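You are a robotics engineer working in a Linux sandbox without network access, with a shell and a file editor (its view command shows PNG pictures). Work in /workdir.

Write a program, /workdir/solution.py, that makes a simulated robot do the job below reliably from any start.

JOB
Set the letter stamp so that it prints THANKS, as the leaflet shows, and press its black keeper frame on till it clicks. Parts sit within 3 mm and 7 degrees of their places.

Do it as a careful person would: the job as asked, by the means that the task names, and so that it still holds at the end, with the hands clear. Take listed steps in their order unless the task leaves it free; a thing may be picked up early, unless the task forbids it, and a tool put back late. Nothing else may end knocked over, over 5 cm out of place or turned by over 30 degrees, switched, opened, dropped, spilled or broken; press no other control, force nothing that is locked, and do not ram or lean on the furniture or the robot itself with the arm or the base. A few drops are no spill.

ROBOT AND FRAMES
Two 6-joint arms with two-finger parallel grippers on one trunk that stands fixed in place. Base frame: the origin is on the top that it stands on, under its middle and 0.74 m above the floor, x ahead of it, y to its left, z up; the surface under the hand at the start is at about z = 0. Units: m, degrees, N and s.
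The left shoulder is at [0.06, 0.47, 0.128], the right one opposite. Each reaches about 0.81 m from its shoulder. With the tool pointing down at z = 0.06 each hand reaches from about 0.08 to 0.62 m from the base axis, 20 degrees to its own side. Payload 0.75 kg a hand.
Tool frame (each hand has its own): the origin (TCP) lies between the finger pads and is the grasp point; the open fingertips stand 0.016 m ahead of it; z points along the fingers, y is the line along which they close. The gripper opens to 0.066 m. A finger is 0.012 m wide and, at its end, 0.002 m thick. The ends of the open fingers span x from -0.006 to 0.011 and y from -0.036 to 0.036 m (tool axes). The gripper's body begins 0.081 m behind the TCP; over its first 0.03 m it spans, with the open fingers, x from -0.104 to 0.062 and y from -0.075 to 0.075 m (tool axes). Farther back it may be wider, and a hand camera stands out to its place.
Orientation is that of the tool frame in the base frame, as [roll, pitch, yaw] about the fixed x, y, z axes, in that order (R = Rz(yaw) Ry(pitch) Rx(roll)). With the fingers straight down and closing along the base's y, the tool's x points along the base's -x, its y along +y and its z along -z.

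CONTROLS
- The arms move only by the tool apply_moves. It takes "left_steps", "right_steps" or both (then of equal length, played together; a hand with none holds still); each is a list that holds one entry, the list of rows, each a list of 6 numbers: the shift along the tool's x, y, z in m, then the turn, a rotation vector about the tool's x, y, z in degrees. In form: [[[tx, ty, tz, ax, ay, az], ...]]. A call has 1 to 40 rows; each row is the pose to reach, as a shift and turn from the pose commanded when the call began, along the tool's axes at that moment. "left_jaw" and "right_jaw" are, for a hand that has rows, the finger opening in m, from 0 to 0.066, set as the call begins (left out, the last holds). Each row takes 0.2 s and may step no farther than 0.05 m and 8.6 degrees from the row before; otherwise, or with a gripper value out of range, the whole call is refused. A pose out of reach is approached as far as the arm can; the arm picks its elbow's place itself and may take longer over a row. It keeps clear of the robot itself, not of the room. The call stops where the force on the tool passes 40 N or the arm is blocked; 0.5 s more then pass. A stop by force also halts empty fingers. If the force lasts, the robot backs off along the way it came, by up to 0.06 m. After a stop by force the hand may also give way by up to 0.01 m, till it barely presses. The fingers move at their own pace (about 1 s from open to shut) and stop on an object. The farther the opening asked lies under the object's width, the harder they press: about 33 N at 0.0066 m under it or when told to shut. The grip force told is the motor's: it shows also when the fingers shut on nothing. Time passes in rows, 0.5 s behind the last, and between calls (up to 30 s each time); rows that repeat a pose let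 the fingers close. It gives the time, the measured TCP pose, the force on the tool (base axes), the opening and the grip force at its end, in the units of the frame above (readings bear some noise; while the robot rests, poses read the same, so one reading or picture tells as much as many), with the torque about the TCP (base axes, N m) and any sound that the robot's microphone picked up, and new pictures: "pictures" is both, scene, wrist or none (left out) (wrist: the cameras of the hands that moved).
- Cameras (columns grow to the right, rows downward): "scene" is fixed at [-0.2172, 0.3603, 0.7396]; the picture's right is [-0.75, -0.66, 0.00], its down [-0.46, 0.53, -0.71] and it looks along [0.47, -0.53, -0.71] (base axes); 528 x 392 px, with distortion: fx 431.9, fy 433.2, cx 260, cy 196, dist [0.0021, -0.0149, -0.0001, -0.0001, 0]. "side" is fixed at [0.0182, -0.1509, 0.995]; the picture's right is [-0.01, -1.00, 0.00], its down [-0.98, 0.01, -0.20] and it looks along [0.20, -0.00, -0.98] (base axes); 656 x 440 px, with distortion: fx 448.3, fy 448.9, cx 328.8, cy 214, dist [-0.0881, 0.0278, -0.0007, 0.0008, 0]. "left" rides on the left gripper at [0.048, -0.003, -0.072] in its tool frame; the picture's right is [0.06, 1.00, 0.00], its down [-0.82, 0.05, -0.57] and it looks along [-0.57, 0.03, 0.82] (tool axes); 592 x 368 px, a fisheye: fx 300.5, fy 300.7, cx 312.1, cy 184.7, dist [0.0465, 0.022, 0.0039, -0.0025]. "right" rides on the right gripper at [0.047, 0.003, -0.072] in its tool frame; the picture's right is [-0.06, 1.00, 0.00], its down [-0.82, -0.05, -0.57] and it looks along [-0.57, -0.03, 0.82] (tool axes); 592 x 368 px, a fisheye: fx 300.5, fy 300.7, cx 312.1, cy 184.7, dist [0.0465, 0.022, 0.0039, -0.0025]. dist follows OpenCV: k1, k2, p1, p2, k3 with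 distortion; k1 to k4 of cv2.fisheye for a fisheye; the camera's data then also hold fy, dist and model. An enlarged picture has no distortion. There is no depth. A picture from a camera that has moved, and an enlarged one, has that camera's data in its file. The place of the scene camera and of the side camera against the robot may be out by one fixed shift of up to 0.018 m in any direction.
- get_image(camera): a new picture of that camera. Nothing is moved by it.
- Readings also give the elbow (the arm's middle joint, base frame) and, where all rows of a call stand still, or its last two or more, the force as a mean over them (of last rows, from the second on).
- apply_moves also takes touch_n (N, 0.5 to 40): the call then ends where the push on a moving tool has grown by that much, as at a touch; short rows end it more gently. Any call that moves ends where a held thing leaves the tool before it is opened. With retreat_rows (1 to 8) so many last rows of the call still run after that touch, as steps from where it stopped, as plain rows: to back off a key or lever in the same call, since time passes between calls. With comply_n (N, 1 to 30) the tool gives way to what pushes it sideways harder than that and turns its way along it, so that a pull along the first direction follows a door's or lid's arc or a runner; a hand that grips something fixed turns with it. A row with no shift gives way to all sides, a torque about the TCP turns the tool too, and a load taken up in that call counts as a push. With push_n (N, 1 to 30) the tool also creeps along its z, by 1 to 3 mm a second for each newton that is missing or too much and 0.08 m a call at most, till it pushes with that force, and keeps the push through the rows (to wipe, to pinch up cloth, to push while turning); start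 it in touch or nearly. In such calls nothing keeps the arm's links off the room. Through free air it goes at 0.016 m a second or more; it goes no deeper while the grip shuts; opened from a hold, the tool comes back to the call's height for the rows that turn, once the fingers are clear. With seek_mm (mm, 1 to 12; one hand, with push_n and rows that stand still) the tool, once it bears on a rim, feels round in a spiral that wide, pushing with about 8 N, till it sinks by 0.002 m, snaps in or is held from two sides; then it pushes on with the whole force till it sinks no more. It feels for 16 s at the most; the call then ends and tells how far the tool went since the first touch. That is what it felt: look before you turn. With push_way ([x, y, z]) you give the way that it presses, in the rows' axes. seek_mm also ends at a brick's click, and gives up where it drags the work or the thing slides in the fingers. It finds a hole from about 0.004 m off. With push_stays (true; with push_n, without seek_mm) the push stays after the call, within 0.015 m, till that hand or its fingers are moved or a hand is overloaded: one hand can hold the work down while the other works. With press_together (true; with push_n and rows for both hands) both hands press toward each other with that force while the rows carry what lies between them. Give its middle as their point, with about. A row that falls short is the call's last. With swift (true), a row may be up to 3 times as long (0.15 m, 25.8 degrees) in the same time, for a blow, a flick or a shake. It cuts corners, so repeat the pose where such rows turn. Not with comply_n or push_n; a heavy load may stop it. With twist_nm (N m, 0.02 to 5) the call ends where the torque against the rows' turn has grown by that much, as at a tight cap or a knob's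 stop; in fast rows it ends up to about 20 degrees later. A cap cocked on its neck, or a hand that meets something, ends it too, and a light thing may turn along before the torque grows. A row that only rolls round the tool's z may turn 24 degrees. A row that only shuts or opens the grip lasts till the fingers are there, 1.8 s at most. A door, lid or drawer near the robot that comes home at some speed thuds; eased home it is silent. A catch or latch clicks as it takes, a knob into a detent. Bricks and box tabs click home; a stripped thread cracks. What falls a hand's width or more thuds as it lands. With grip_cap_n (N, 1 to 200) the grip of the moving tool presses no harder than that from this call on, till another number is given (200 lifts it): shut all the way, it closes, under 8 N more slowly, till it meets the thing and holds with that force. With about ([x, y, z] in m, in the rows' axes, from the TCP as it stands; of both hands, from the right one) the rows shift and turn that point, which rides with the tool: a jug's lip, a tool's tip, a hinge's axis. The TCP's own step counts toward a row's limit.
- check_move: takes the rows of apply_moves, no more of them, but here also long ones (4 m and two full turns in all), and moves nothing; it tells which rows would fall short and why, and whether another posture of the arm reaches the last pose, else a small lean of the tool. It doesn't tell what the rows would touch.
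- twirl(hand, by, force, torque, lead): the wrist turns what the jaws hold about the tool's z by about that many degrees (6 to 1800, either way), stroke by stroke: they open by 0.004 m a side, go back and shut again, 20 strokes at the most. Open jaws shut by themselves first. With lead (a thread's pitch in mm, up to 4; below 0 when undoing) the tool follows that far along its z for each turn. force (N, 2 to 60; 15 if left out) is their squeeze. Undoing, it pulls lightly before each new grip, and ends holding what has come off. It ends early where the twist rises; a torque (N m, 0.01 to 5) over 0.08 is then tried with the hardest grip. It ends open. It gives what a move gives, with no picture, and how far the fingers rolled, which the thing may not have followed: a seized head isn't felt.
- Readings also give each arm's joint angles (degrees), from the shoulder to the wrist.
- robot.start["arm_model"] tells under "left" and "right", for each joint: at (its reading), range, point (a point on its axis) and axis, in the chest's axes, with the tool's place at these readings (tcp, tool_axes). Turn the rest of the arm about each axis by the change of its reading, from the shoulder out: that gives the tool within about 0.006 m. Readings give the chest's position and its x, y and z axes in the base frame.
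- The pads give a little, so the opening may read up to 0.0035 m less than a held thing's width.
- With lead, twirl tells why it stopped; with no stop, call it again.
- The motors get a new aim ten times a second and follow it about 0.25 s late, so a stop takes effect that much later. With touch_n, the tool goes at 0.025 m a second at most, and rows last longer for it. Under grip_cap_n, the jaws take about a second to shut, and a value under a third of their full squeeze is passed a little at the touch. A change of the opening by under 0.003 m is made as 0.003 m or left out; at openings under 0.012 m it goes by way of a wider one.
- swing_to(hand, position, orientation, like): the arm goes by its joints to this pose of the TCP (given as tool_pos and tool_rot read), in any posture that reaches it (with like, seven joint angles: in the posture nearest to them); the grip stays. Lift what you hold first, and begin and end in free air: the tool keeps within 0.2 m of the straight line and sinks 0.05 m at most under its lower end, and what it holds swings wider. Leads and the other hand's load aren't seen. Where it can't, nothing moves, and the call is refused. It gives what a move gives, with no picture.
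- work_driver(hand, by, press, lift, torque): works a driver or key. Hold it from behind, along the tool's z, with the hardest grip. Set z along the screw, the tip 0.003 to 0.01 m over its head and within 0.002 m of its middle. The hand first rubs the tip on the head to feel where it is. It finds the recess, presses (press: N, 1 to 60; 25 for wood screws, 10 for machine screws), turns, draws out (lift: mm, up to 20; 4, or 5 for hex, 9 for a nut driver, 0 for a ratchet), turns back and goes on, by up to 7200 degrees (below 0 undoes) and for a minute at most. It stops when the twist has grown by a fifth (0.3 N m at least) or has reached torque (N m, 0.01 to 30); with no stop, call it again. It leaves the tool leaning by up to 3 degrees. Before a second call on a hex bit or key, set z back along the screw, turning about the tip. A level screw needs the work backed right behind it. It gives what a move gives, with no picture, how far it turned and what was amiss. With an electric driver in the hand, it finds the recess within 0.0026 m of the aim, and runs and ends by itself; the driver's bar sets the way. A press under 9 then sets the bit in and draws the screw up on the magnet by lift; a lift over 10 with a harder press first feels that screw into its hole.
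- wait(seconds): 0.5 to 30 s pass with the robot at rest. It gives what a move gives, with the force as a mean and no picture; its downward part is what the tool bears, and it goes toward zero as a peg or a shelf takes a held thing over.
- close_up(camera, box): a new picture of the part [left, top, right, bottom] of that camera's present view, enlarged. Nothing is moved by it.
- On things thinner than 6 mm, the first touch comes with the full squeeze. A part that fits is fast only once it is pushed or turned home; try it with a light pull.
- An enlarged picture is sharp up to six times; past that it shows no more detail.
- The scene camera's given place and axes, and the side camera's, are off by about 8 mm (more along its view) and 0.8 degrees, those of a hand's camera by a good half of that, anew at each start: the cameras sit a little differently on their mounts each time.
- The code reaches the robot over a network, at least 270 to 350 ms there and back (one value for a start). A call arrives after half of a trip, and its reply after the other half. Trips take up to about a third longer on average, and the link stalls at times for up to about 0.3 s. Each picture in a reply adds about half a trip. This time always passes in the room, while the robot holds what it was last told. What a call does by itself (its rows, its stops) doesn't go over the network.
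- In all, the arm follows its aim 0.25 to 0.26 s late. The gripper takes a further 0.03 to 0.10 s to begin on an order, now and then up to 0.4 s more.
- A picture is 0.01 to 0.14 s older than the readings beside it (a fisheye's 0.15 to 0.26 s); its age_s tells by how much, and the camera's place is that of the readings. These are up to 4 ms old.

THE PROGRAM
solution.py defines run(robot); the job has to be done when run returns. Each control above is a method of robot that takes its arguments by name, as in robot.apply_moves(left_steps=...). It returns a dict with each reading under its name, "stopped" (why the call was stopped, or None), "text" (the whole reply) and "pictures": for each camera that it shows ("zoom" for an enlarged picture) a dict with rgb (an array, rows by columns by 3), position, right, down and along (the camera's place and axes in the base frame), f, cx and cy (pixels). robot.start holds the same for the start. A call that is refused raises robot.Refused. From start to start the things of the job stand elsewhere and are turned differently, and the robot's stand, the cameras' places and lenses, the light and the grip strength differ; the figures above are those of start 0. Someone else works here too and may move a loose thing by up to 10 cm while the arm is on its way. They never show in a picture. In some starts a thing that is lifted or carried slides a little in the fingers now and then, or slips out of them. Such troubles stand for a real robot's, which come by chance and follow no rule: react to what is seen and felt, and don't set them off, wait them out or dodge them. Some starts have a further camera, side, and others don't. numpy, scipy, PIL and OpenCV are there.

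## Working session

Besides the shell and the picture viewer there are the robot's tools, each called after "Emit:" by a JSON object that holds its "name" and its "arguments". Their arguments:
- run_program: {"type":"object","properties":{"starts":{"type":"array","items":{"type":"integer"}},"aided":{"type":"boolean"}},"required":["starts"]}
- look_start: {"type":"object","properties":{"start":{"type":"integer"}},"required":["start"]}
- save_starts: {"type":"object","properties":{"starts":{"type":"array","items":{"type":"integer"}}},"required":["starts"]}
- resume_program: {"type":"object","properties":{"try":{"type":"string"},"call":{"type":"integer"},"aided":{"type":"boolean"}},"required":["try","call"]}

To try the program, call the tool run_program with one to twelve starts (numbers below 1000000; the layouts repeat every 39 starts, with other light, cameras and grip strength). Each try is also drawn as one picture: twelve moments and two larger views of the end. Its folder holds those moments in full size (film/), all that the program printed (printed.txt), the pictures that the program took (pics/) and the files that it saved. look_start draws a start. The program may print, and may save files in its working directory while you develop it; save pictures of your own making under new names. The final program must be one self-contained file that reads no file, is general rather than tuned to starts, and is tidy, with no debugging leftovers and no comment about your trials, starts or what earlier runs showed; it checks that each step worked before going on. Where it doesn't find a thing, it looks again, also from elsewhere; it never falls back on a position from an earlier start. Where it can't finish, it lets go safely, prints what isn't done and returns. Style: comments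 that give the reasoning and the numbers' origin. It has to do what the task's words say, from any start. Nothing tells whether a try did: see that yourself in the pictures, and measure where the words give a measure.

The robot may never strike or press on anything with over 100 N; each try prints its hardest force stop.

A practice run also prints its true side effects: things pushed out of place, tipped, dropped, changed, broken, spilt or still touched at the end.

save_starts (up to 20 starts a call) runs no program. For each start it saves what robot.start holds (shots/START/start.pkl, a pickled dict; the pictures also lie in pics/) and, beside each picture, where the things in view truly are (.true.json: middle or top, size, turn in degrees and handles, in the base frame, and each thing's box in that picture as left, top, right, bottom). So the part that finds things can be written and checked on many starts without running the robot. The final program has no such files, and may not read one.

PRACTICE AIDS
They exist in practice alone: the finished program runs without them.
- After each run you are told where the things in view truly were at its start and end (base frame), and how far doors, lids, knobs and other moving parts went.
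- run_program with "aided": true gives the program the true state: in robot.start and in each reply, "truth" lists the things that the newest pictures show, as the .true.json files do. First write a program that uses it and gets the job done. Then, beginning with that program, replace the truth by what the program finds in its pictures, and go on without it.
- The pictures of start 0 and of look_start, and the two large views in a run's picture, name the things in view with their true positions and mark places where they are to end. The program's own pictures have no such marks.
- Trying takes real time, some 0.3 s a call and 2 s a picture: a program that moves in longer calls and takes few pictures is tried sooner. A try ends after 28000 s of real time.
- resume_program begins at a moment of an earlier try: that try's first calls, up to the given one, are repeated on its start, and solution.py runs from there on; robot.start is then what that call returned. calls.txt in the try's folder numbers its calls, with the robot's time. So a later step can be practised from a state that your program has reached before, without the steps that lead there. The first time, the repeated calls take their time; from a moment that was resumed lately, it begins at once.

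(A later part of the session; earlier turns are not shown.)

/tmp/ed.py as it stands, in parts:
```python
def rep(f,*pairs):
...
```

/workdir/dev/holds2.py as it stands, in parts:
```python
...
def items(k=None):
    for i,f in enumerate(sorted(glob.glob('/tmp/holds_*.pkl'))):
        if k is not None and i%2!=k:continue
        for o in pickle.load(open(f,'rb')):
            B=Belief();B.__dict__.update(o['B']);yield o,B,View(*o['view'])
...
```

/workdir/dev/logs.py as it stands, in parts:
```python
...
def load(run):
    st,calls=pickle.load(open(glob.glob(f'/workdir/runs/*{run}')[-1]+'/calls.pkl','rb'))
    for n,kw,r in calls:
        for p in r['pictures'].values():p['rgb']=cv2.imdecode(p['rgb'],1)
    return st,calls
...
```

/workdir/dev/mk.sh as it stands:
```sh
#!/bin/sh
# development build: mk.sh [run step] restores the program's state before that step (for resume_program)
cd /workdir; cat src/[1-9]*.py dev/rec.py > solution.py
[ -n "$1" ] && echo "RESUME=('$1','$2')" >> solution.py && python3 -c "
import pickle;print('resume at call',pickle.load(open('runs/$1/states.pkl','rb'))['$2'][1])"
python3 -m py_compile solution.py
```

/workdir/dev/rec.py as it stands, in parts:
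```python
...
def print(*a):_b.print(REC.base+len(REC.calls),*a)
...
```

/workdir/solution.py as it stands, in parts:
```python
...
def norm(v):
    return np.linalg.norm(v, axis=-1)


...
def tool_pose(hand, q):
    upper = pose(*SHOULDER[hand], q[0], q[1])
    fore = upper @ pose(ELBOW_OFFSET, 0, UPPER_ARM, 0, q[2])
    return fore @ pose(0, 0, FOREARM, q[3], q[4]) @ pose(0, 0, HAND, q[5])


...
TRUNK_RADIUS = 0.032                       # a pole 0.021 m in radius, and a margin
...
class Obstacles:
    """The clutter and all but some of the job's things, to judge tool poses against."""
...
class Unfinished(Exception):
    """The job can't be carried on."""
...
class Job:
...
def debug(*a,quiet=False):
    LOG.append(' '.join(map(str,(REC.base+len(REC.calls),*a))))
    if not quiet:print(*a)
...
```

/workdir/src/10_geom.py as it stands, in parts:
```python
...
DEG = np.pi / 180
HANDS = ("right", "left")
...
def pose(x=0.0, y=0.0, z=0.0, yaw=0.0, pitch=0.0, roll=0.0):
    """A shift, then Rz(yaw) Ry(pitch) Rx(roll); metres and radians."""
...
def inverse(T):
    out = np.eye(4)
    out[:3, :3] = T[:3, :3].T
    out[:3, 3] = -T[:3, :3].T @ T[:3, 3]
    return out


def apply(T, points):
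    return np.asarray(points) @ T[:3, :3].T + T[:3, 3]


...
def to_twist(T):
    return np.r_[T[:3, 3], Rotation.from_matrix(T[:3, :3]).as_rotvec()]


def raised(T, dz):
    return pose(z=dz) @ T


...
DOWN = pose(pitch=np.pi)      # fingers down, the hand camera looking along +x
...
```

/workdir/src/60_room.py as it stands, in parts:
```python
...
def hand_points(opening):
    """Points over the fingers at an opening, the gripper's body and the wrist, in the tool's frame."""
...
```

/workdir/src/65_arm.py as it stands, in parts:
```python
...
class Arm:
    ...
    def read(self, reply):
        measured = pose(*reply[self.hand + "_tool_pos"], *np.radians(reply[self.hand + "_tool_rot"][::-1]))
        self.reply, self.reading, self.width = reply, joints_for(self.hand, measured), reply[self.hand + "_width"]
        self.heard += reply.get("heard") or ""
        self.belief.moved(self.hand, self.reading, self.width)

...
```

```bash
cd /workdir && cat src/10_geom.py src/40_belief.py
```

```text
"""Set the letter stamp so that it prints THANKS, and press its keeper on.

A stamp prints mirrored, so the leaflet has the word run from right to left as seen from above:
first T, H and A, then N, K and S, then the keeper frame over them. The spare E and Y stay where they are.

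The pockets leave under a millimetre of play, while the hands lie millimetres and degrees off their
readings. So everything goes by the hand cameras:

1. Both hands survey the table. The blocks are known by their letters, the mount and the keeper
   by their edges, and whatever else stands there becomes a height map to keep clear of.
2. Each thing is looked at again just before it is gripped, and carried to the mount; by way of
   a stop on the table if the other arm, or another grip, has to take over.
3. Over the mount, the held thing and its seat are measured in one picture, so that the arm's errors
   cancel. It is lowered gently, let go, and looked at once more.
4. The keeper is pressed, harder each time, till it is heard to snap.

A thing that has been moved, has slid or has fallen is sought, stood up if need be, and taken anew.
"""
from collections import namedtuple
from contextlib import suppress
from copy import deepcopy
from functools import lru_cache

import cv2
import numpy as np
from scipy.spatial import ConvexHull
from scipy.spatial.transform import Rotation

MM = 1e-3
DEG = np.pi / 180
HANDS = ("right", "left")


# ---------------------------------------------------------------- poses (4 x 4)

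def pose(x=0.0, y=0.0, z=0.0, yaw=0.0, pitch=0.0, roll=0.0):
    """A shift, then Rz(yaw) Ry(pitch) Rx(roll); metres and radians."""
    cy, sy, cp, sp, cr, sr = np.cos(yaw), np.sin(yaw), np.cos(pitch), np.sin(pitch), np.cos(roll), np.sin(roll)
    return np.array([[cy * cp, cy * sp * sr - sy * cr, cy * sp * cr + sy * sr, x],
                     [sy * cp, sy * sp * sr + cy * cr, sy * sp * cr - cy * sr, y],
                     [-sp, cp * sr, cp * cr, z],
                     [0.0, 0.0, 0.0, 1.0]])


def inverse(T):
    out = np.eye(4)
    out[:3, :3] = T[:3, :3].T
    out[:3, 3] = -T[:3, :3].T @ T[:3, 3]
    return out


def apply(T, points):
    return np.asarray(points) @ T[:3, :3].T + T[:3, 3]


def from_twist(v):
    """The pose with shift v[:3] and rotation vector v[3:]."""
    T = np.eye(4)
    T[:3, :3] = cv2.Rodrigues(np.array(v[3:], float))[0]
    T[:3, 3] = v[:3]
    return T


def to_twist(T):
    return np.r_[T[:3, 3], Rotation.from_matrix(T[:3, :3]).as_rotvec()]


def raised(T, dz):
    return pose(z=dz) @ T


def at_height(T, z):
    return raised(T, z - T[2, 3])


def yaw_of(T):
    return np.arctan2(T[1, 0], T[0, 0])


def lean_of(T):
    """Angle between the pose's z axis and the vertical, either way up."""
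    return np.arccos(min(1.0, abs(T[2, 2])))


def norm(v):
    return np.linalg.norm(v, axis=-1)


def apart(T, other):
    """How far two poses differ; a turn counts by the way that it moves a point 40 mm out."""
    return norm(to_twist(inverse(T) @ other) * np.repeat([1, 0.04], 3))


def nearest(poses, T):
    return min(poses, key=lambda other: apart(T, other))


DOWN = pose(pitch=np.pi)      # fingers down, the hand camera looking along +x


# ---------------------------------------------------------------- the arms

# Link lengths and ranges as robot.start["arm_model"] gives them. Joints are counted
# here in one sense for both arms: base, shoulder, elbow, forearm roll, wrist, hand roll.
SHOULDER = {"left": np.array([0.06, 0.47, 0.128]), "right": np.array([0.06, -0.47, 0.128])}
UPPER_ARM, ELBOW_OFFSET, FOREARM, HAND = 0.3, 0.0596, 0.3, 0.2
# The ranges less a margin for the friction lead. The elbow also stays clear of the
# stretched arm (11 degrees), where a millimetre of reach takes degrees of bend.
JOINT_MIN = np.array([-170, -100, 27, -80, 15, -171]) * DEG
JOINT_MAX = np.array([170, 66, 170, 80, 122, 171]) * DEG


def tool_pose(hand, q):
    upper = pose(*SHOULDER[hand], q[0], q[1])
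    fore = upper @ pose(ELBOW_OFFSET, 0, UPPER_ARM, 0, q[2])
    return fore @ pose(0, 0, FOREARM, q[3], q[4]) @ pose(0, 0, HAND, q[5])


def joints_for(hand, T, least_bend=0.0):
    """Elbow-up joints for a tool pose; the arm is stretched toward one out of reach."""
    wrist = T[:3, 3] - HAND * T[:3, 2] - SHOULDER[hand]
    link, kink = np.hypot(UPPER_ARM, ELBOW_OFFSET), np.arctan2(ELBOW_OFFSET, UPPER_ARM)
    bend = np.arccos(np.clip((wrist @ wrist - link ** 2 - FOREARM ** 2) / (2 * link * FOREARM), -1, np.cos(least_bend)))
    base = np.arctan2(wrist[1], wrist[0])
    shoulder = (np.arctan2(np.hypot(wrist[0], wrist[1]), wrist[2]) - kink
                - np.arctan2(FOREARM * np.sin(bend), link + FOREARM * np.cos(bend)))
    M = pose(yaw=base, pitch=shoulder + bend + kink)[:3, :3].T @ T[:3, :3]
    return np.array([base, shoulder, bend + kink, np.arctan2(M[1, 2], M[0, 2]),
                     np.arccos(np.clip(M[2, 2], -1, 1)), np.arctan2(M[2, 1], -M[2, 0])])


def path_between(hand, start, goal, step=0.025, turn=5 * DEG):
    """Tool poses from start to goal. The tool goes on an arc round the shoulder (a straight
    line over short ways) and turns as the joints do, so the hand roll never passes its end."""
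    q0, q1 = joints_for(hand, start), joints_for(hand, goal)
    ends = np.array([start[:3, 3], goal[:3, 3]]) - SHOULDER[hand]
    polar = np.c_[np.arctan2(ends[:, 1], ends[:, 0]), norm(ends[:, :2]), ends[:, 2]]
    change = polar[1] - polar[0]
    length = norm(change * [polar[:, 1].max(), 1, 1])
    dq = q1 - q0
    swing = abs(dq[0] - dq[5]) + abs(dq[3]) + abs(dq[1] + dq[2] + dq[4])
    count = int(np.ceil(max(length / step, swing / turn, abs(dq[5]) / (1.5 * turn), 1)))
    poses = []
    for share in np.arange(1, count + 1) / count:
        angle, radius, height = polar[0] + share * change
        T = tool_pose(hand, q0 + share * dq)
        T[:3, 3] = SHOULDER[hand] + [radius * np.cos(angle), radius * np.sin(angle), height]
        poses.append(T)
    return poses


# ---------------------------------------------------------------- what the robot believes

class Belief:
    """A Kalman filter over each arm's joint errors, each hand camera's seat and each thing's pose.

    The hands truly lie degrees off their readings. Every sighting of a thing that stands level on
    the table tells how far, so the filter calibrates the arms while it tracks the things."""

    JOINT_ERROR = np.array([1, 1, 1, 3, 3, 3]) * DEG      # before any sighting; mostly in the wrist
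    DRIFT = 0.12 * DEG                                    # its change over a radian of travel
    CAMERA_ERROR = spread_of(3, 5, 0.35, 0.35)
    # How a thing slides between the pads, in the tool's axes: along them, and about the line that joins them.
    SLIDE = np.diag(np.array([4 * MM, 0.4 * MM, 4 * MM, 0.8 * DEG, 8 * DEG, 0.8 * DEG]) ** 2)

    def __init__(self):
        self.slots, self.things, self.joints, self.widths = {}, {}, {}, {}
        self.state, self.spread = np.zeros(0), np.zeros((0, 0))
        self.fallen = set()      # the blocks that must be stood up on the table before their letters can be read
        self.shunned = {hand: [] for hand in HANDS}      # tool poses that could not be reached
        self.start_over()

    def start_over(self):
        """Forget all things and all certainty, but keep the arms' errors as the best guess."""
        self.things, errors = {}, self.state.copy()
        for hand in HANDS:
            self.restart(hand, np.diag(self.JOINT_ERROR ** 2))
            self.restart(hand + " camera", self.CAMERA_ERROR)
        self.state[:len(errors)] = errors

    def restart(self, name, spread):
        if name not in self.slots:
            self.slots[name] = slice(len(self.state), len(self.state) + 6)
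            self.state, self.spread = np.pad(self.state, (0, 6)), np.pad(self.spread, (0, 6))
        slot = self.slots[name]
        self.state[slot], self.spread[slot], self.spread[:, slot] = 0, 0, 0
        self.spread[slot, slot] = spread

    def loosen(self, name, spread):
        self.spread[self.slots[name], self.slots[name]] += spread

    def place(self, name, T, spread, carrier=None):
        """Put a thing at the pose T (base frame), from now on riding with a hand or another thing."""
        self.things[name] = (carrier, inverse(self.pose(carrier)) @ T)
        self.restart(name, spread)

    def carrier(self, name):
        return self.things[name][0] if name in self.things else None

    def moved(self, hand, joints, width):
        travel = abs(joints - self.joints.get(hand, joints)).sum()
        self.joints[hand], self.widths[hand] = joints, width
        known = np.diag(self.spread)[self.slots[hand]] < self.JOINT_ERROR ** 2
        self.loosen(hand, np.diag(known * (self.DRIFT ** 2 * travel + (0.02 * DEG) ** 2)))

    def joint_errors(self, hand):
        return self.state[self.slots[hand]]

    def pose(self, name, view=None, state=None):
        """The pose in the base frame of a hand's tool, a camera or a thing; now, or as in a view."""
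        if name is None:
            return np.eye(4)
        own = (self.state if state is None else state)[self.slots[name]]
        if name in HANDS:
            return tool_pose(name, (view.joints if view and view.hand == name else self.joints[name]) + own)
        hand = name.split()[0]
        carrier, seat = self.things.get(name) or (hand, CAMERA[hand])
        return self.pose(carrier, view, state) @ seat @ from_twist(own)

    def camera(self, view, state=None):
        return self.pose(view.hand + " camera", view, state)

    def seen_from(self, view, name, state=None):
        return inverse(self.camera(view, state)) @ self.pose(name, view, state)

    def miss(self, view, name, seen, state):
        """The twist from a pose in a view to where a state has the thing, and its change with the state."""
        def twist(state):
            return to_twist(inverse(seen) @ self.seen_from(view, name, state))
        involved, link = {view.hand, view.hand + " camera"}, name
        while link is not None:
            involved.add(link)
            link = self.carrier(link)
        miss, slopes = twist(state), np.zeros((6, len(state)))
        for link in involved:
            for k in range(len(state))[self.slots[link]]:
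                nudged = state.copy()
                nudged[k] += 1e-6
                slopes[:, k] = (twist(nudged) - miss) / 1e-6
        return miss, slopes

    def shape(self, name, view):
        if name == "mount":
            return mount_shape("".join(letter for letter in WORD if self.carrier(letter) == name))
        if name in HANDS:
            return fingers_shape(round(view.width / MM, 1))
        if name in self.fallen:
            return FALLEN
        return HELD[name] if self.carrier(name) in HANDS else SHAPES[name]

    def scene(self, view, name):
        """The fingers and the things near the named one, which may hide parts of it."""
        here = self.pose(name, view)[:3, 3]
        near = [n for n in self.things if norm(self.pose(n, view)[:3, 3] - here) < 0.15]
        others = [n for n in near if n != name and not (name == "mount" and n in WORD and self.carrier(n) == name)]
        fingers = [(self.shape(view.hand, view), self.seen_from(view, view.hand))]
        return [] if name in HANDS else fingers + [(SHAPES[n], self.seen_from(view, n)) for n in others]

    def fit(self, view, name, slack=0):
        """Fit a thing (or, by a hand's name, its fingers) in a view; slack adds to the covariance of its pose."""
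        expected = self.seen_from(view, name)
        slopes = self.miss(view, name, expected, self.state)[1]
        return align(view, self.shape(name, view), expected, slopes @ self.spread @ slopes.T + slack, self.scene(view, name))

    def bearing(self, view, name, seen):
        """What a letter spotted from afar (camera's frame) tells: the ray to its face and, roughly, its turn."""
        face = np.array([0, 0, BLOCK_TOP - MM])
        ray = face - inverse(seen)[:3, 3]
        sideways = np.linalg.svd(ray[None])[2][1:] / (0.5 * MM + 0.002 * norm(ray))
        rows = np.vstack([np.c_[sideways, np.cross(face, sideways)], np.eye(6)[5] / (5 * DEG)])
        miss, slopes = self.miss(view, name, seen, self.state)
        prior = np.linalg.inv(slopes @ self.spread @ slopes.T + 1e-12 * np.eye(6))
        left = np.linalg.solve(prior + rows.T @ rows, prior @ miss)
        return Fit(seen, rows.T @ rows, np.zeros(6), miss @ prior @ (miss - left), 1.0)

    def absorb(self, view, name, fit):
        state, unit = self.state, np.eye(len(self.state))
        for _ in range(3):      # relinearised, as the first corrections are several degrees
            miss, slopes = self.miss(view, name, fit.pose, state)
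            miss = miss - slopes @ (state - self.state)
            spread = np.linalg.solve(unit + self.spread @ slopes.T @ fit.information @ slopes, self.spread)
            state = self.state + spread @ slopes.T @ (fit.pull - fit.information @ miss)
        self.state, self.spread = state, (spread + spread.T) / 2

    def observe(self, view, name, least=0.6):
        """Fit a thing in a view and, if at least that share of its edges agrees, believe it."""
        fit = self.fit(view, name)
        if fit.share >= least:
            self.absorb(view, name, fit)
        return fit.share >= least

    def observe_held(self, view, name):
        """The same for a held thing, which may have slid. An edge is easily laid on its
        neighbour, so the thing is sought within ever wider bounds and the best fit is taken."""
        pads = inverse(self.pose(name)) @ self.pose(view.hand) @ pose(*PAD)
        turn = pads[:3, :3]
        to_thing = np.block([[turn, np.cross(pads[:3, 3], turn.T).T], [0 * turn, turn]])
        sliding = to_thing @ self.SLIDE @ to_thing.T
        self.loosen(name, spread_of(0.3, 0.3, 0.7, 0.3))
        expected, fit = self.seen_from(view, name), self.fit(view, name)
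        tries = [(self.fit(view, name, slack), slack) for slack in np.geomspace(0.2, 1.6, 14)[:, None, None] ** 2 * sliding]

        def merit(fit):      # a wide search always finds a few more edges, so each millimetre of slide has its price
            return fit.share and fit.share - 0.01 * norm(fit.pose[:3, 3] - expected[:3, 3]) / MM

        wide, slack = max(tries, key=lambda tried: merit(tried[0]))
        debug("hold", "%.2f %.0f > %.2f" % (fit.share, fit.surprise, wide.share), quiet=fit.share > .7 and wide.share < fit.share + .1)
        lead = 0.1 if name == "keeper" else 0.02      # the keeper's windows fill with the letters' edges
        if merit(wide) > merit(fit) + lead:
            self.loosen(name, slack)
            fit = wide
        if fit.share >= 0.55:
            self.absorb(view, name, fit)
        return fit.share >= 0.55
```

```bash
cd /workdir && sh dev/mk.sh 047_start308 r36 && cat >> solution.py <<'EOF'
_m=Obstacles.margins;OLD=[True]
def _m2(s,hand,T,points):
    m=_m(s,hand,T,points)
    if OLD[0]:
        t=(norm(points[:, :2]).min() - TRUNK_RADIUS)/.03
        m[6]=t if t<0 or t>1 else 1-(1-t)/3**.5
    return m
Obstacles.margins=_m2
_r3=Job.recover
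def _r4(J,why):
    if 'short' in str(why):
        OLD[0]=False;debug('after short',J.arms['right'].reply['right_tool_pos'])
    _r3(J,why)
Job.recover=_r4
_f=Job.fit
def _f2(J,name):
    if name!='T':raise Unfinished('test over')
    _f(J,name)
Job.fit=_f2
EOF
python3 -m py_compile solution.py
```

```text
resume at call 36
```

Emit:
{"name": "resume_program", "arguments": {"try": "047_start308", "call": 36}}

```text
start 308: the program ran to its end; ended at 292 s after 68 calls; force stops 0; side effects: none; picture: runs/049_start308/film.png
truly, at the start (base frame, m): maple stamp mount middle [0.159, 0.169, 0.016], turned 86.0 degrees; red letter block middle [0.11, -0.112, 0.015], turned -16.0 degrees; orange letter block middle [0.182, -0.157, 0.015], turned -135.0 degrees; yellow letter block middle [0.244, 0.095, 0.015], turned 125.0 degrees; green letter block middle [0.118, -0.056, 0.015], turned 82.0 degrees; blue letter block middle [0.238, -0.377, 0.015], turned 148.0 degrees; purple letter block middle [0.374, -0.134, 0.015], turned -56.0 degrees; black keeper frame middle [0.31, -0.06, 0.015], turned -90.0 degrees; pink letter block middle [0.253, 0.14, 0.015], turned -90.0 degrees; teal letter block middle [0.253, -0.2, 0.015], turned -90.0 degrees; leaflet middle [0.547, -0.024, 0.133], turned -87.0 degrees; treats chalkboard middle [0.325, 0.37, 0.072], turned -90.0 degrees; white ball finial middle [0.195, 0.322, 0.011], turned -90.0 degrees; white ball finial middle [0.195, 0.38, 0.011], turned -90.0 degrees
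truly, at the end (base frame, m): maple stamp mount middle [0.159, 0.169, 0.016], turned 86.0 degrees; red letter block middle [0.163, 0.224, 0.031], turned 86.0 degrees; orange letter block middle [0.182, -0.157, 0.015], turned -135.0 degrees; yellow letter block middle [0.244, 0.095, 0.015], turned 125.0 degrees; green letter block middle [0.118, -0.056, 0.015], turned 82.0 degrees; blue letter block middle [0.238, -0.377, 0.015], turned 148.0 degrees; purple letter block middle [0.374, -0.134, 0.015], turned -56.0 degrees; black keeper frame middle [0.31, -0.06, 0.015], turned -90.0 degrees; treats chalkboard middle [0.325, 0.37, 0.072], turned -90.0 degrees; white ball finial middle [0.195, 0.38, 0.011], turned -90.0 degrees; white ball finial middle [0.195, 0.322, 0.011], turned -90.0 degrees; terrazzo sign foot middle [0.23, 0.54, 0.016], turned -90.0 degrees; teal letter block middle [0.253, -0.2, 0.015], turned -90.0 degrees; pink letter block middle [0.253, 0.14, 0.015], turned -90.0 degrees; leaflet middle [0.544, 0.63, 0.133], turned -90.0 degrees; grooved post middle [0.267, 0.725, 0.08], turned 0.0 degrees
40 moved T [ 0.043 -0.054] 0.87
40 T right 5.2 [ 0.15 -0.05  0.  ]
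43 # apply_moves {'right hand out of reach, approached as far as the arm can': "row 2 (row 2: the arm would meet the robot's body; short by 0.004 m and 0.0 degrees)"}
44 T: a row fell short, which ends the call
44 after short [0.0361, -0.0561, 0.0631]
44 T right 6.8 [ 0.15 -0.05  0.  ]
49 # apply_moves {'right hand out of reach, approached as far as the arm can': "row 3 (row 3: the arm would meet the robot's body; short by 0.005 m and 1.0 degrees)"}
50 T: a row fell short, which ends the call
50 after short [0.0588, -0.0539, 0.0465]
50 T left 7.5 [ 0.15 -0.05  0.  ]
55 # apply_moves {'left hand out of reach, approached as far as the arm can': "row 4 (row 4: the arm would meet the robot's body; short by 0.004 m and 0.0 degrees)"}
56 T: a row fell short, which ends the call
56 after short [0.3308, -0.3854, 0.2558]
56 T right 8.9 [ 0.15 -0.05  0.  ]
62 # apply_moves {'right hand out of reach, approached as far as the arm can': "row 3 (row 3: the arm would meet the robot's body; short by 0.006 m and 0.0 degrees)"}
63 T: a row fell short, which ends the call
63 after short [0.0282, -0.0562, 0.0629]
63 T right 9.7 [ 0.15 -0.05  0.  ]
63 # apply_moves {'right hand out of reach, approached as far as the arm can': "row 1 (row 1: the arm would meet the robot's body; short by 0.005 m and 0.0 degrees)"}
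64 T: a row fell short, which ends the call
64 after short [0.0301, -0.0563, 0.0736]
64 T left 10.6 [ 0.15 -0.05  0.  ]
64 # apply_moves {'right hand out of reach, approached as far as the arm can': "row 1 (row 1: the arm would meet the robot's body; short by 0.026 m and 2.0 degrees)"}
65 T: a row fell short, which ends the call
65 after short [0.029, -0.0555, 0.0778]
65 T left 10.6 [ 0.15 -0.05  0.  ]
102 Stopped, as test over. Not done: H, A, N, K, S, keeper, click.
```

```bash
cd /workdir && cat > dev/guard.py <<'EOF'
import sys,pickle,glob,numpy as np
exec(''.join(open(f).read() for f in sorted(glob.glob('/workdir/src/[1-9]*.py'))))
for run in sys.argv[1:]:
    st,calls=pickle.load(open('/workdir/runs/%s/calls.pkl'%run,'rb'))
    for i,(n,kw,r) in enumerate(calls):
        if n!='apply_moves':continue
        for h in HANDS:
            if h+'_steps' not in kw:continue
            T=pose(*r[h+"_tool_pos"], *np.radians(r[h+"_tool_rot"][::-1]))
            P=hand_points(round(r[h+'_width'],3));d=norm(apply(T,P)[:,:2]);k=d.argmin()
            short=[v for key,v in r.items() if 'out of reach' in key]
            if d[k]<0.05 or short:print(run[:3],i,h,'w%.0f'%(r[h+'_width']*1e3),T[:3,3].round(3),'z',T[:3,2].round(2),'y',T[:3,1].round(2),'d%.1f'%(d[k]*1e3),(P[k]*1e3).round(),'at z %.3f'%apply(T,P[k])[2],short[0][-32:] if short else '')
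EOF
python3 dev/guard.py 048_start308 049_start308 047_start308 | cut -c1-190 | head -60
```

```text
048 5 left w30 [ 0.048 -0.058  0.092] z [ 0.02 -0.01 -1.  ] y [ 0.27  0.96 -0.01] d11.3 [  54.   31. -200.] at z 0.290 
048 6 left w30 [ 0.048 -0.058  0.092] z [ 0.02 -0.01 -1.  ] y [ 0.27  0.96 -0.01] d11.6 [  54.   31. -200.] at z 0.290 
048 7 left w30 [ 0.051 -0.059  0.029] z [ 0.02 -0.01 -1.  ] y [ 0.26  0.97 -0.01] d13.1 [  54.   31. -200.] at z 0.227 
048 8 left w30 [ 0.053 -0.06   0.031] z [ 0.01 -0.01 -1.  ] y [ 0.26  0.96 -0.01] d14.2 [  54.   31. -200.] at z 0.230 
048 9 left w30 [ 0.052 -0.06   0.031] z [ 0.01 -0.02 -1.  ] y [ 0.26  0.96 -0.01] d14.3 [  54.   31. -200.] at z 0.230 
048 10 left w30 [ 0.052 -0.06   0.03 ] z [ 0.01 -0.02 -1.  ] y [ 0.26  0.96 -0.01] d13.4 [  54.   31. -200.] at z 0.229 
048 11 left w18 [ 0.052 -0.06   0.03 ] z [ 0.01 -0.02 -1.  ] y [ 0.26  0.96 -0.01] d13.6 [  54.   31. -200.] at z 0.229 
048 12 left w18 [ 0.052 -0.06   0.052] z [ 0.01 -0.02 -1.  ] y [ 0.26  0.96 -0.02] d13.1 [  54.   31. -200.] at z 0.251 
049 4 right w26 [ 0.057 -0.055  0.094] z [ 0.13  0.35 -0.93] y [ 0.93 -0.37 -0.  ] d35.8 [ 44. -44. -81.] at z 0.186 
049 5 right w26 [ 0.038 -0.054  0.094] z [ 0.12  0.38 -0.92] y [ 0.97 -0.24  0.03] d27.0 [ 65. -22. -65.] at z 0.179 
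049 6 right w26 [ 0.038 -0.054  0.094] z [ 0.12  0.38 -0.92] y [ 0.97 -0.24  0.03] d27.1 [ 65. -22. -65.] at z 0.179 
049 7 right w26 [ 0.036 -0.056  0.063] z [ 0.11  0.38 -0.92] y [ 0.97 -0.23  0.02] d27.0 [ 65. -22. -65.] at z 0.148 hort by 0.004 m and 0.0 degrees)
049 9 right w30 [ 0.061 -0.052  0.085] z [-0.41  0.14 -0.9 ] y [0.27 0.96 0.03] d44.2 [ 65.  22. -65.] at z 0.173 
049 11 right w30 [ 0.06  -0.055  0.082] z [-0.41  0.13 -0.9 ] y [0.27 0.96 0.02] d44.7 [ 65.  22. -65.] at z 0.169 
049 12 right w30 [ 0.06  -0.055  0.083] z [-0.41  0.13 -0.9 ] y [0.27 0.96 0.02] d44.6 [ 65.  22. -65.] at z 0.169 
049 13 right w30 [ 0.059 -0.054  0.046] z [-0.41  0.13 -0.9 ] y [0.26 0.97 0.02] d43.3 [ 65.  22. -65.] at z 0.134 hort by 0.005 m and 1.0 degrees)
049 17 left w30 [ 0.056 -0.057  0.089] z [-0.46  0.13 -0.88] y [ 0.27  0.96 -0.  ] d47.0 [ 65.  22. -65.] at z 0.178 
049 18 left w30 [ 0.056 -0.057  0.089] z [-0.46  0.13 -0.88] y [ 0.27  0.96 -0.  ] d47.1 [ 65.  22. -65.] at z 0.178 
049 19 left w30 [ 0.052 -0.058  0.047] z [-0.47  0.12 -0.87] y [0.25 0.97 0.  ] d44.9 [ 65.  22. -65.] at z 0.135 hort by 0.004 m and 0.0 degrees)
049 24 right w26 [ 0.032 -0.054  0.097] z [ 0.13  0.54 -0.83] y [ 0.98 -0.22  0.01] d33.9 [ 65. -22. -65.] at z 0.187 
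049 25 right w26 [ 0.032 -0.054  0.096] z [ 0.13  0.54 -0.83] y [ 0.98 -0.22  0.01] d34.1 [ 65. -22. -65.] at z 0.186 
049 26 right w26 [ 0.028 -0.056  0.063] z [ 0.11  0.53 -0.84] y [ 0.98 -0.21  0.  ] d34.7 [ 65. -22. -65.] at z 0.153 hort by 0.006 m and 0.0 degrees)
049 27 right w30 [ 0.03  -0.056  0.074] z [ 0.12  0.53 -0.84] y [ 0.98 -0.22  0.01] d35.0 [ 65. -22. -65.] at z 0.163 hort by 0.005 m and 0.0 degrees)
049 28 right w30 [ 0.029 -0.056  0.078] z [ 0.12  0.53 -0.84] y [ 0.98 -0.21  0.  ] d34.1 [ 65. -22. -65.] at z 0.168 hort by 0.026 m and 2.0 degrees)
049 33 left w30 [ 0.055 -0.061  0.091] z [-0.47  0.11 -0.88] y [ 0.26  0.96 -0.02] d47.7 [ 65.  22. -65.] at z 0.179 
049 34 left w30 [ 0.055 -0.061  0.091] z [-0.47  0.11 -0.88] y [ 0.26  0.96 -0.02] d47.8 [ 65.  22. -65.] at z 0.179 
049 35 left w30 [ 0.056 -0.057  0.021] z [-0.47  0.12 -0.88] y [ 0.26  0.97 -0.  ] d47.7 [ 65.  22. -65.] at z 0.109 
049 36 left w30 [ 0.057 -0.06   0.025] z [-0.47  0.11 -0.88] y [ 0.25  0.97 -0.02] d48.9 [ 65.  22. -65.] at z 0.113 
049 37 left w18 [ 0.057 -0.059  0.025] z [-0.47  0.11 -0.88] y [ 0.25  0.97 -0.01] d48.6 [ 65.  22. -65.] at z 0.113 
049 38 left w18 [ 0.057 -0.06   0.048] z [-0.47  0.11 -0.88] y [ 0.26  0.97 -0.01] d48.9 [ 65.  22. -65.] at z 0.136 
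047 40 right w26 [ 0.057 -0.056  0.094] z [ 0.14  0.35 -0.93] y [ 0.93 -0.36 -0.  ] d36.6 [ 44. -44. -81.] at z 0.186 
047 41 right w26 [ 0.037 -0.055  0.093] z [ 0.11  0.38 -0.92] y [ 0.97 -0.23  0.02] d27.0 [ 65. -22. -65.] at z 0.178 
047 42 right w26 [ 0.037 -0.055  0.093] z [ 0.11  0.38 -0.92] y [ 0.97 -0.23  0.02] d27.1 [ 65. -22. -65.] at z 0.178 
047 43 right w26 [ 0.036 -0.056  0.063] z [ 0.11  0.38 -0.92] y [ 0.97 -0.23  0.02] d27.6 [ 65. -22. -65.] at z 0.148 hort by 0.005 m and 0.0 degrees)
047 44 right w26 [ 0.032 -0.052  0.09 ] z [ 0.1   0.39 -0.91] y [ 0.97 -0.23  0.01] d22.8 [ 65. -22. -65.] at z 0.176 hort by 0.004 m and 0.0 degrees)
047 45 right w26 [ 0.035 -0.049  0.093] z [ 0.11  0.4  -0.91] y [ 0.97 -0.24  0.01] d23.7 [ 65. -22. -65.] at z 0.179 
047 46 right w26 [ 0.035 -0.049  0.093] z [ 0.1   0.4  -0.91] y [ 0.97 -0.23  0.  ] d24.4 [ 65. -22. -65.] at z 0.179 
047 47 right w26 [ 0.036 -0.044  0.17 ] z [ 0.12  0.42 -0.9 ] y [ 0.97 -0.25  0.01] d23.1 [ 65. -22. -65.] at z 0.256 
047 48 right w26 [ 0.036 -0.044  0.17 ] z [ 0.12  0.42 -0.9 ] y [ 0.97 -0.25  0.01] d23.1 [ 65. -22. -65.] at z 0.256 
047 49 right w26 [ 0.033 -0.044  0.104] z [ 0.1   0.41 -0.9 ] y [ 0.97 -0.23  0.  ] d20.7 [ 65. -22. -65.] at z 0.191 
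047 50 right w26 [ 0.036 -0.049  0.092] z [ 0.1   0.4  -0.91] y [ 0.97 -0.24  0.  ] d25.7 [ 65. -22. -65.] at z 0.178 
047 51 right w26 [ 0.035 -0.049  0.093] z [ 0.1   0.4  -0.91] y [ 0.97 -0.24  0.  ] d24.2 [ 65. -22. -65.] at z 0.179 
047 52 right w26 [ 0.037 -0.05   0.093] z [ 0.1   0.4  -0.91] y [ 0.97 -0.24  0.01] d25.9 [ 65. -22. -65.] at z 0.179 
047 53 right w26 [ 0.04  -0.044  0.17 ] z [ 0.12  0.42 -0.9 ] y [ 0.97 -0.25  0.01] d26.0 [ 54. -31. -81.] at z 0.266 
047 54 right w26 [ 0.04  -0.044  0.17 ] z [ 0.12  0.42 -0.9 ] y [ 0.97 -0.25  0.01] d26.0 [ 54. -31. -81.] at z 0.266 
047 55 right w26 [ 0.032 -0.044  0.104] z [ 0.1   0.42 -0.9 ] y [ 0.97 -0.23 -0.  ] d20.3 [ 65. -22. -65.] at z 0.191 
047 56 right w26 [ 0.036 -0.049  0.093] z [ 0.1   0.4  -0.91] y [ 0.97 -0.23  0.  ] d25.3 [ 65. -22. -65.] at z 0.179 
047 57 right w26 [ 0.036 -0.049  0.093] z [ 0.1   0.4  -0.91] y [ 0.97 -0.23  0.01] d24.8 [ 65. -22. -65.] at z 0.179 
047 58 right w26 [ 0.036 -0.049  0.093] z [ 0.1   0.4  -0.91] y [ 0.97 -0.24  0.01] d25.1 [ 65. -22. -65.] at z 0.179 
047 59 right w26 [ 0.038 -0.044  0.171] z [ 0.12  0.42 -0.9 ] y [ 0.97 -0.25  0.01] d25.4 [ 65. -22. -65.] at z 0.258 
047 60 right w26 [ 0.038 -0.043  0.171] z [ 0.12  0.42 -0.9 ] y [ 0.97 -0.25  0.01] d25.3 [ 65. -22. -65.] at z 0.258 
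047 61 right w26 [ 0.033 -0.044  0.105] z [ 0.1   0.42 -0.9 ] y [ 0.97 -0.23 -0.  ] d20.8 [ 65. -22. -65.] at z 0.191 
047 62 right w26 [ 0.037 -0.048  0.093] z [ 0.1   0.4  -0.91] y [ 0.97 -0.24  0.  ] d25.8 [ 65. -22. -65.] at z 0.179 
047 63 right w26 [ 0.036 -0.049  0.093] z [ 0.1   0.4  -0.91] y [ 0.97 -0.23  0.  ] d24.7 [ 65. -22. -65.] at z 0.179 
047 64 right w26 [ 0.036 -0.049  0.094] z [ 0.1   0.4  -0.91] y [ 0.97 -0.24  0.  ] d24.8 [ 65. -22. -65.] at z 0.180 
047 65 right w26 [ 0.037 -0.043  0.171] z [ 0.11  0.42 -0.9 ] y [ 0.97 -0.25  0.  ] d24.4 [ 65. -22. -65.] at z 0.257 
047 66 right w26 [ 0.037 -0.043  0.171] z [ 0.11  0.42 -0.9 ] y [ 0.97 -0.25  0.  ] d24.3 [ 65. -22. -65.] at z 0.258 
047 67 right w26 [ 0.033 -0.044  0.105] z [ 0.1   0.42 -0.9 ] y [ 0.97 -0.23 -0.  ] d20.7 [ 65. -22. -65.] at z 0.192 
047 68 right w26 [ 0.037 -0.049  0.094] z [ 0.1   0.4  -0.91] y [ 0.97 -0.24  0.  ] d26.1 [ 65. -22. -65.] at z 0.180 
047 69 right w26 [ 0.038 -0.048  0.093] z [ 0.1   0.4  -0.91] y [ 0.97 -0.24  0.  ] d26.7 [ 65. -22. -65.] at z 0.179 
```

View /workdir/runs/049_start308/film.png

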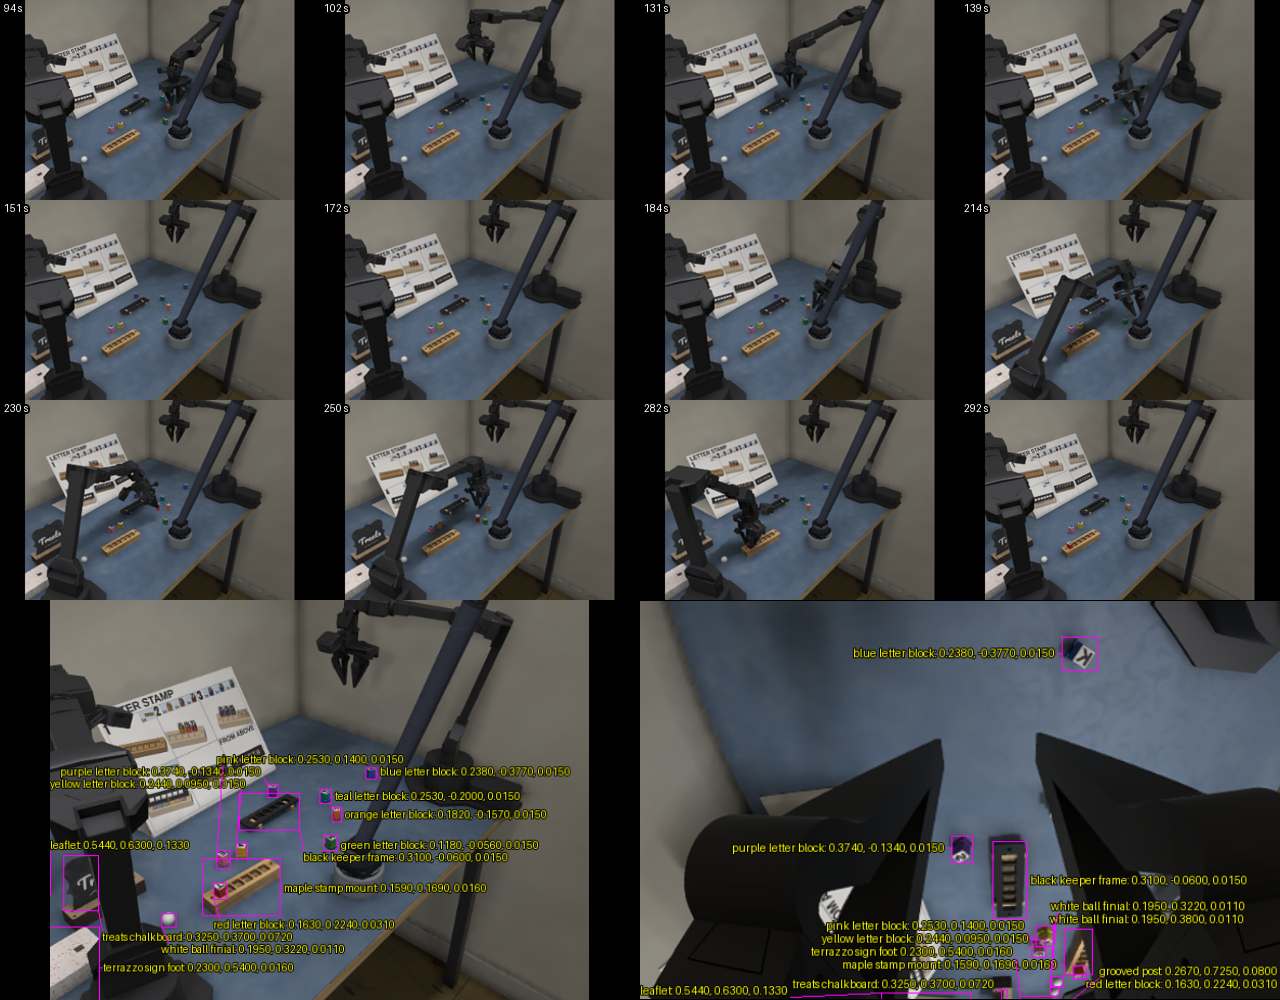

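```bash
cd /workdir && cat src/10_geom.py > solution.py && cat >> solution.py <<'EOF'

def run(robot):
    for hand in ('right',):
        r=robot.start
        T0=pose(*r[hand+"_tool_pos"], *np.radians(r[hand+"_tool_rot"][::-1]))
        first=True
        def short(T,Tup):
            nonlocal first
            rows=[(to_twist(inverse(T0)@X)/[1,1,1,DEG,DEG,DEG]).tolist() for X in (Tup,T)]
            a=robot.check_move(**{hand+'_steps':[rows]})
            if first:print({k:v for k,v in a.items() if k!='pictures'});first=False
            return 'body' in a['text']
        robot.apply_moves(**{hand+'_steps':[[[0]*6]],hand+'_jaw':0.03})
        for az in (-10,-50,-90):
            for turn,label in ((90,'closing radially, cam'),(0,'closing tangentially, cam out')):
                out=[]
                for z in (0.02,0.04,0.06,0.08,0.11):
                    lo,hi=0.02,0.14
                    def at(rad):return pose(yaw=az*DEG)@pose(rad,0,z,turn*DEG)@DOWN
                    for _ in range(6):
                        mid=(lo+hi)/2
                        if short(at(mid),raised(at(0.16),0.05)):lo=mid
                        else:hi=mid
                    out.append('%.0f'%(hi*1e3))
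                print(hand,az,label,out)
EOF
python3 -m py_compile solution.py
```

```text
(no output)
```

Emit:
{"name": "run_program", "arguments": {"starts": [308]}}

```text
start 308: the program ran to its end; ended at 53 s after 181 calls; force stops 0; side effects: none; picture: runs/050_start308/film.png
truly, at the start (base frame, m): maple stamp mount middle [0.159, 0.169, 0.016], turned 86.0 degrees; red letter block middle [0.11, -0.112, 0.015], turned -16.0 degrees; orange letter block middle [0.182, -0.157, 0.015], turned -135.0 degrees; yellow letter block middle [0.244, 0.095, 0.015], turned 125.0 degrees; green letter block middle [0.118, -0.056, 0.015], turned 82.0 degrees; blue letter block middle [0.238, -0.377, 0.015], turned 148.0 degrees; purple letter block middle [0.374, -0.134, 0.015], turned -56.0 degrees; black keeper frame middle [0.31, -0.06, 0.015], turned -90.0 degrees; pink letter block middle [0.253, 0.14, 0.015], turned -90.0 degrees; teal letter block middle [0.253, -0.2, 0.015], turned -90.0 degrees; leaflet middle [0.547, -0.024, 0.133], turned -87.0 degrees; treats chalkboard middle [0.325, 0.37, 0.072], turned -90.0 degrees; white ball finial middle [0.195, 0.322, 0.011], turned -90.0 degrees; white ball finial middle [0.195, 0.38, 0.011], turned -90.0 degrees
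truly, at the end (base frame, m): maple stamp mount middle [0.159, 0.169, 0.016], turned 86.0 degrees; red letter block middle [0.11, -0.112, 0.015], turned -16.0 degrees; orange letter block middle [0.182, -0.157, 0.015], turned -135.0 degrees; yellow letter block middle [0.244, 0.095, 0.015], turned 125.0 degrees; green letter block middle [0.118, -0.056, 0.015], turned 82.0 degrees; blue letter block middle [0.238, -0.377, 0.015], turned 148.0 degrees; purple letter block middle [0.374, -0.134, 0.015], turned -56.0 degrees; black keeper frame middle [0.31, -0.06, 0.015], turned -90.0 degrees; pink letter block middle [0.253, 0.14, 0.015], turned -90.0 degrees; teal letter block middle [0.253, -0.2, 0.015], turned -90.0 degrees; leaflet middle [0.547, -0.024, 0.133], turned -87.0 degrees; treats chalkboard middle [0.325, 0.37, 0.072], turned -90.0 degrees; white ball finial middle [0.195, 0.322, 0.011], turned -90.0 degrees; white ball finial middle [0.195, 0.38, 0.011], turned -90.0 degrees
{'stopped': None, 'text': "right hand would fall short: row 2 (row 2: the arm would meet the robot's body; short by 0.012 m and 0.0 degrees; no clear posture reaches the last pose from here; it does with the tool turned by [-9.0, 12.0, 0.0] degrees about the base axes)", 'right hand would fall short': "row 2 (row 2: the arm would meet the robot's body; short by 0.012 m and 0.0 degrees; no clear posture reaches the last pose from here; it does with the tool turned by [-9.0, 12.0, 0.0] degrees about the base axes)"}
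right -10 closing radially, cam ['97', '82', '78', '71', '61']
right -10 closing tangentially, cam out ['78', '69', '63', '56', '46']
right -50 closing radially, cam ['99', '89', '84', '80', '71']
right -50 closing tangentially, cam out ['84', '73', '65', '58', '31']
right -90 closing radially, cam ['99', '95', '95', '93', '86']
right -90 closing tangentially, cam out ['22', '22', '22', '22', '22']
```

```bash
cd /workdir && cat dev/ed.py && python3 - <<'EOF'
import sys;sys.path.insert(0,'dev')
from ed import rep
rep('60_room','''TRUNK_RADIUS = 0.032                       # a pole 0.021 m in radius, and a margin
''','''TRUNK_RADIUS = 0.032                       # a pole 0.021 m in radius, and a margin
FOOT_RADIUS, FOOT_TOP = 0.055, 0.08        # the room that the robot keeps round that pole's foot, as check_move tells
''',
'''        """The room left to each joint's end, the trunk and the wall; 1 or more is comfortable, below 0 impossible."""
''','''        """The room left to each joint's end, the trunk, its foot and the wall; 1 is comfortable, below 0 impossible."""
''',
'''        # The robot's own guard goes by the readings, and halts the hand 0.026 to 0.034 m from the trunk's axis.
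        as_read = apply(tool_pose(hand, q) @ inverse(T), points)
        trunk = min(norm(points[:, :2]).min() - TRUNK_RADIUS, norm(as_read[:, :2]).min() - 0.026)
        return np.r_[joints, trunk / 0.03, (0.25 - lean_back) / 0.1]
''','''        trunk = norm(points[:, :2]).min() - TRUNK_RADIUS
        as_read = apply(tool_pose(hand, q) @ inverse(T), points)      # which is what the robot goes by
        foot = np.maximum(norm(as_read[:, :2]) - FOOT_RADIUS, as_read[:, 2] - FOOT_TOP).min()
        return np.r_[joints, trunk / 0.03, foot / 0.015, (0.25 - lean_back) / 0.1]
''',
'''[1, 1, 8, 1, 1, 1, 3, 1]''','''[1, 1, 8, 1, 1, 1, 1, 3, 1]''')
EOF
sh dev/mk.sh 047_start308 r36 && cat >> solution.py <<'EOF'
_f=Job.fit
def _f2(J,name):
    if name!='T':raise Unfinished('test over')
    _f(J,name)
Job.fit=_f2
EOF
python3 -m py_compile solution.py
```

```text
def rep(f,*pairs):
    p='/workdir/src/'+f+'.py';s=open(p).read()
    for a,b in zip(pairs[::2],pairs[1::2]):
        if isinstance(a,tuple):
            i=s.index(a[0]);j=s.index(a[1],i) if a[1] else len(s);s=s[:i]+b+s[j:]
        else:
            assert s.count(a)==1,(f,a,s.count(a));s=s.replace(a,b)
    open(p,'w').write(s)
resume at call 36
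```

Emit:
{"name": "resume_program", "arguments": {"try": "047_start308", "call": 36}}

```text
start 308: the program ran to its end; ended at 221 s after 48 calls; force stops 0; side effects: none; picture: runs/051_start308/film.png
truly, at the start (base frame, m): maple stamp mount middle [0.159, 0.169, 0.016], turned 86.0 degrees; red letter block middle [0.11, -0.112, 0.015], turned -16.0 degrees; orange letter block middle [0.182, -0.157, 0.015], turned -135.0 degrees; yellow letter block middle [0.244, 0.095, 0.015], turned 125.0 degrees; green letter block middle [0.118, -0.056, 0.015], turned 82.0 degrees; blue letter block middle [0.238, -0.377, 0.015], turned 148.0 degrees; purple letter block middle [0.374, -0.134, 0.015], turned -56.0 degrees; black keeper frame middle [0.31, -0.06, 0.015], turned -90.0 degrees; pink letter block middle [0.253, 0.14, 0.015], turned -90.0 degrees; teal letter block middle [0.253, -0.2, 0.015], turned -90.0 degrees; leaflet middle [0.547, -0.024, 0.133], turned -87.0 degrees; treats chalkboard middle [0.325, 0.37, 0.072], turned -90.0 degrees; white ball finial middle [0.195, 0.322, 0.011], turned -90.0 degrees; white ball finial middle [0.195, 0.38, 0.011], turned -90.0 degrees
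truly, at the end (base frame, m): maple stamp mount middle [0.159, 0.169, 0.016], turned 86.0 degrees; red letter block middle [0.163, 0.224, 0.031], turned 86.0 degrees; orange letter block middle [0.182, -0.157, 0.015], turned -135.0 degrees; yellow letter block middle [0.244, 0.095, 0.015], turned 125.0 degrees; green letter block middle [0.118, -0.056, 0.015], turned 82.0 degrees; blue letter block middle [0.238, -0.377, 0.015], turned 148.0 degrees; purple letter block middle [0.374, -0.134, 0.015], turned -56.0 degrees; black keeper frame middle [0.31, -0.06, 0.015], turned -90.0 degrees; treats chalkboard middle [0.325, 0.37, 0.072], turned -90.0 degrees; white ball finial middle [0.195, 0.38, 0.011], turned -90.0 degrees; white ball finial middle [0.195, 0.322, 0.011], turned -90.0 degrees; terrazzo sign foot middle [0.23, 0.54, 0.016], turned -90.0 degrees; teal letter block middle [0.253, -0.2, 0.015], turned -90.0 degrees; pink letter block middle [0.253, 0.14, 0.015], turned -90.0 degrees; leaflet middle [0.544, 0.63, 0.133], turned -90.0 degrees; grooved post middle [0.267, 0.725, 0.08], turned 0.0 degrees
40 moved T [ 0.043 -0.053] 0.85
40 T right 8.7 [ 0.15 -0.05  0.  ]
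42 # apply_moves {'right hand out of reach, approached as far as the arm can': "row 3 (row 3: the arm would meet the robot's body; short by 0.011 m and 1.0 degrees)"}
43 T: a row fell short, which ends the call
43 T left 8.7 [ 0.15 -0.05  0.  ]
43 # apply_moves {'right hand out of reach, approached as far as the arm can': "row 1 (row 1: the arm would meet the robot's body; short by 0.033 m and 2.0 degrees)"}
44 T: a row fell short, which ends the call
44 T left 8.7 [ 0.15 -0.05  0.  ]
82 Stopped, as test over. Not done: H, A, N, K, S, keeper, click.
```

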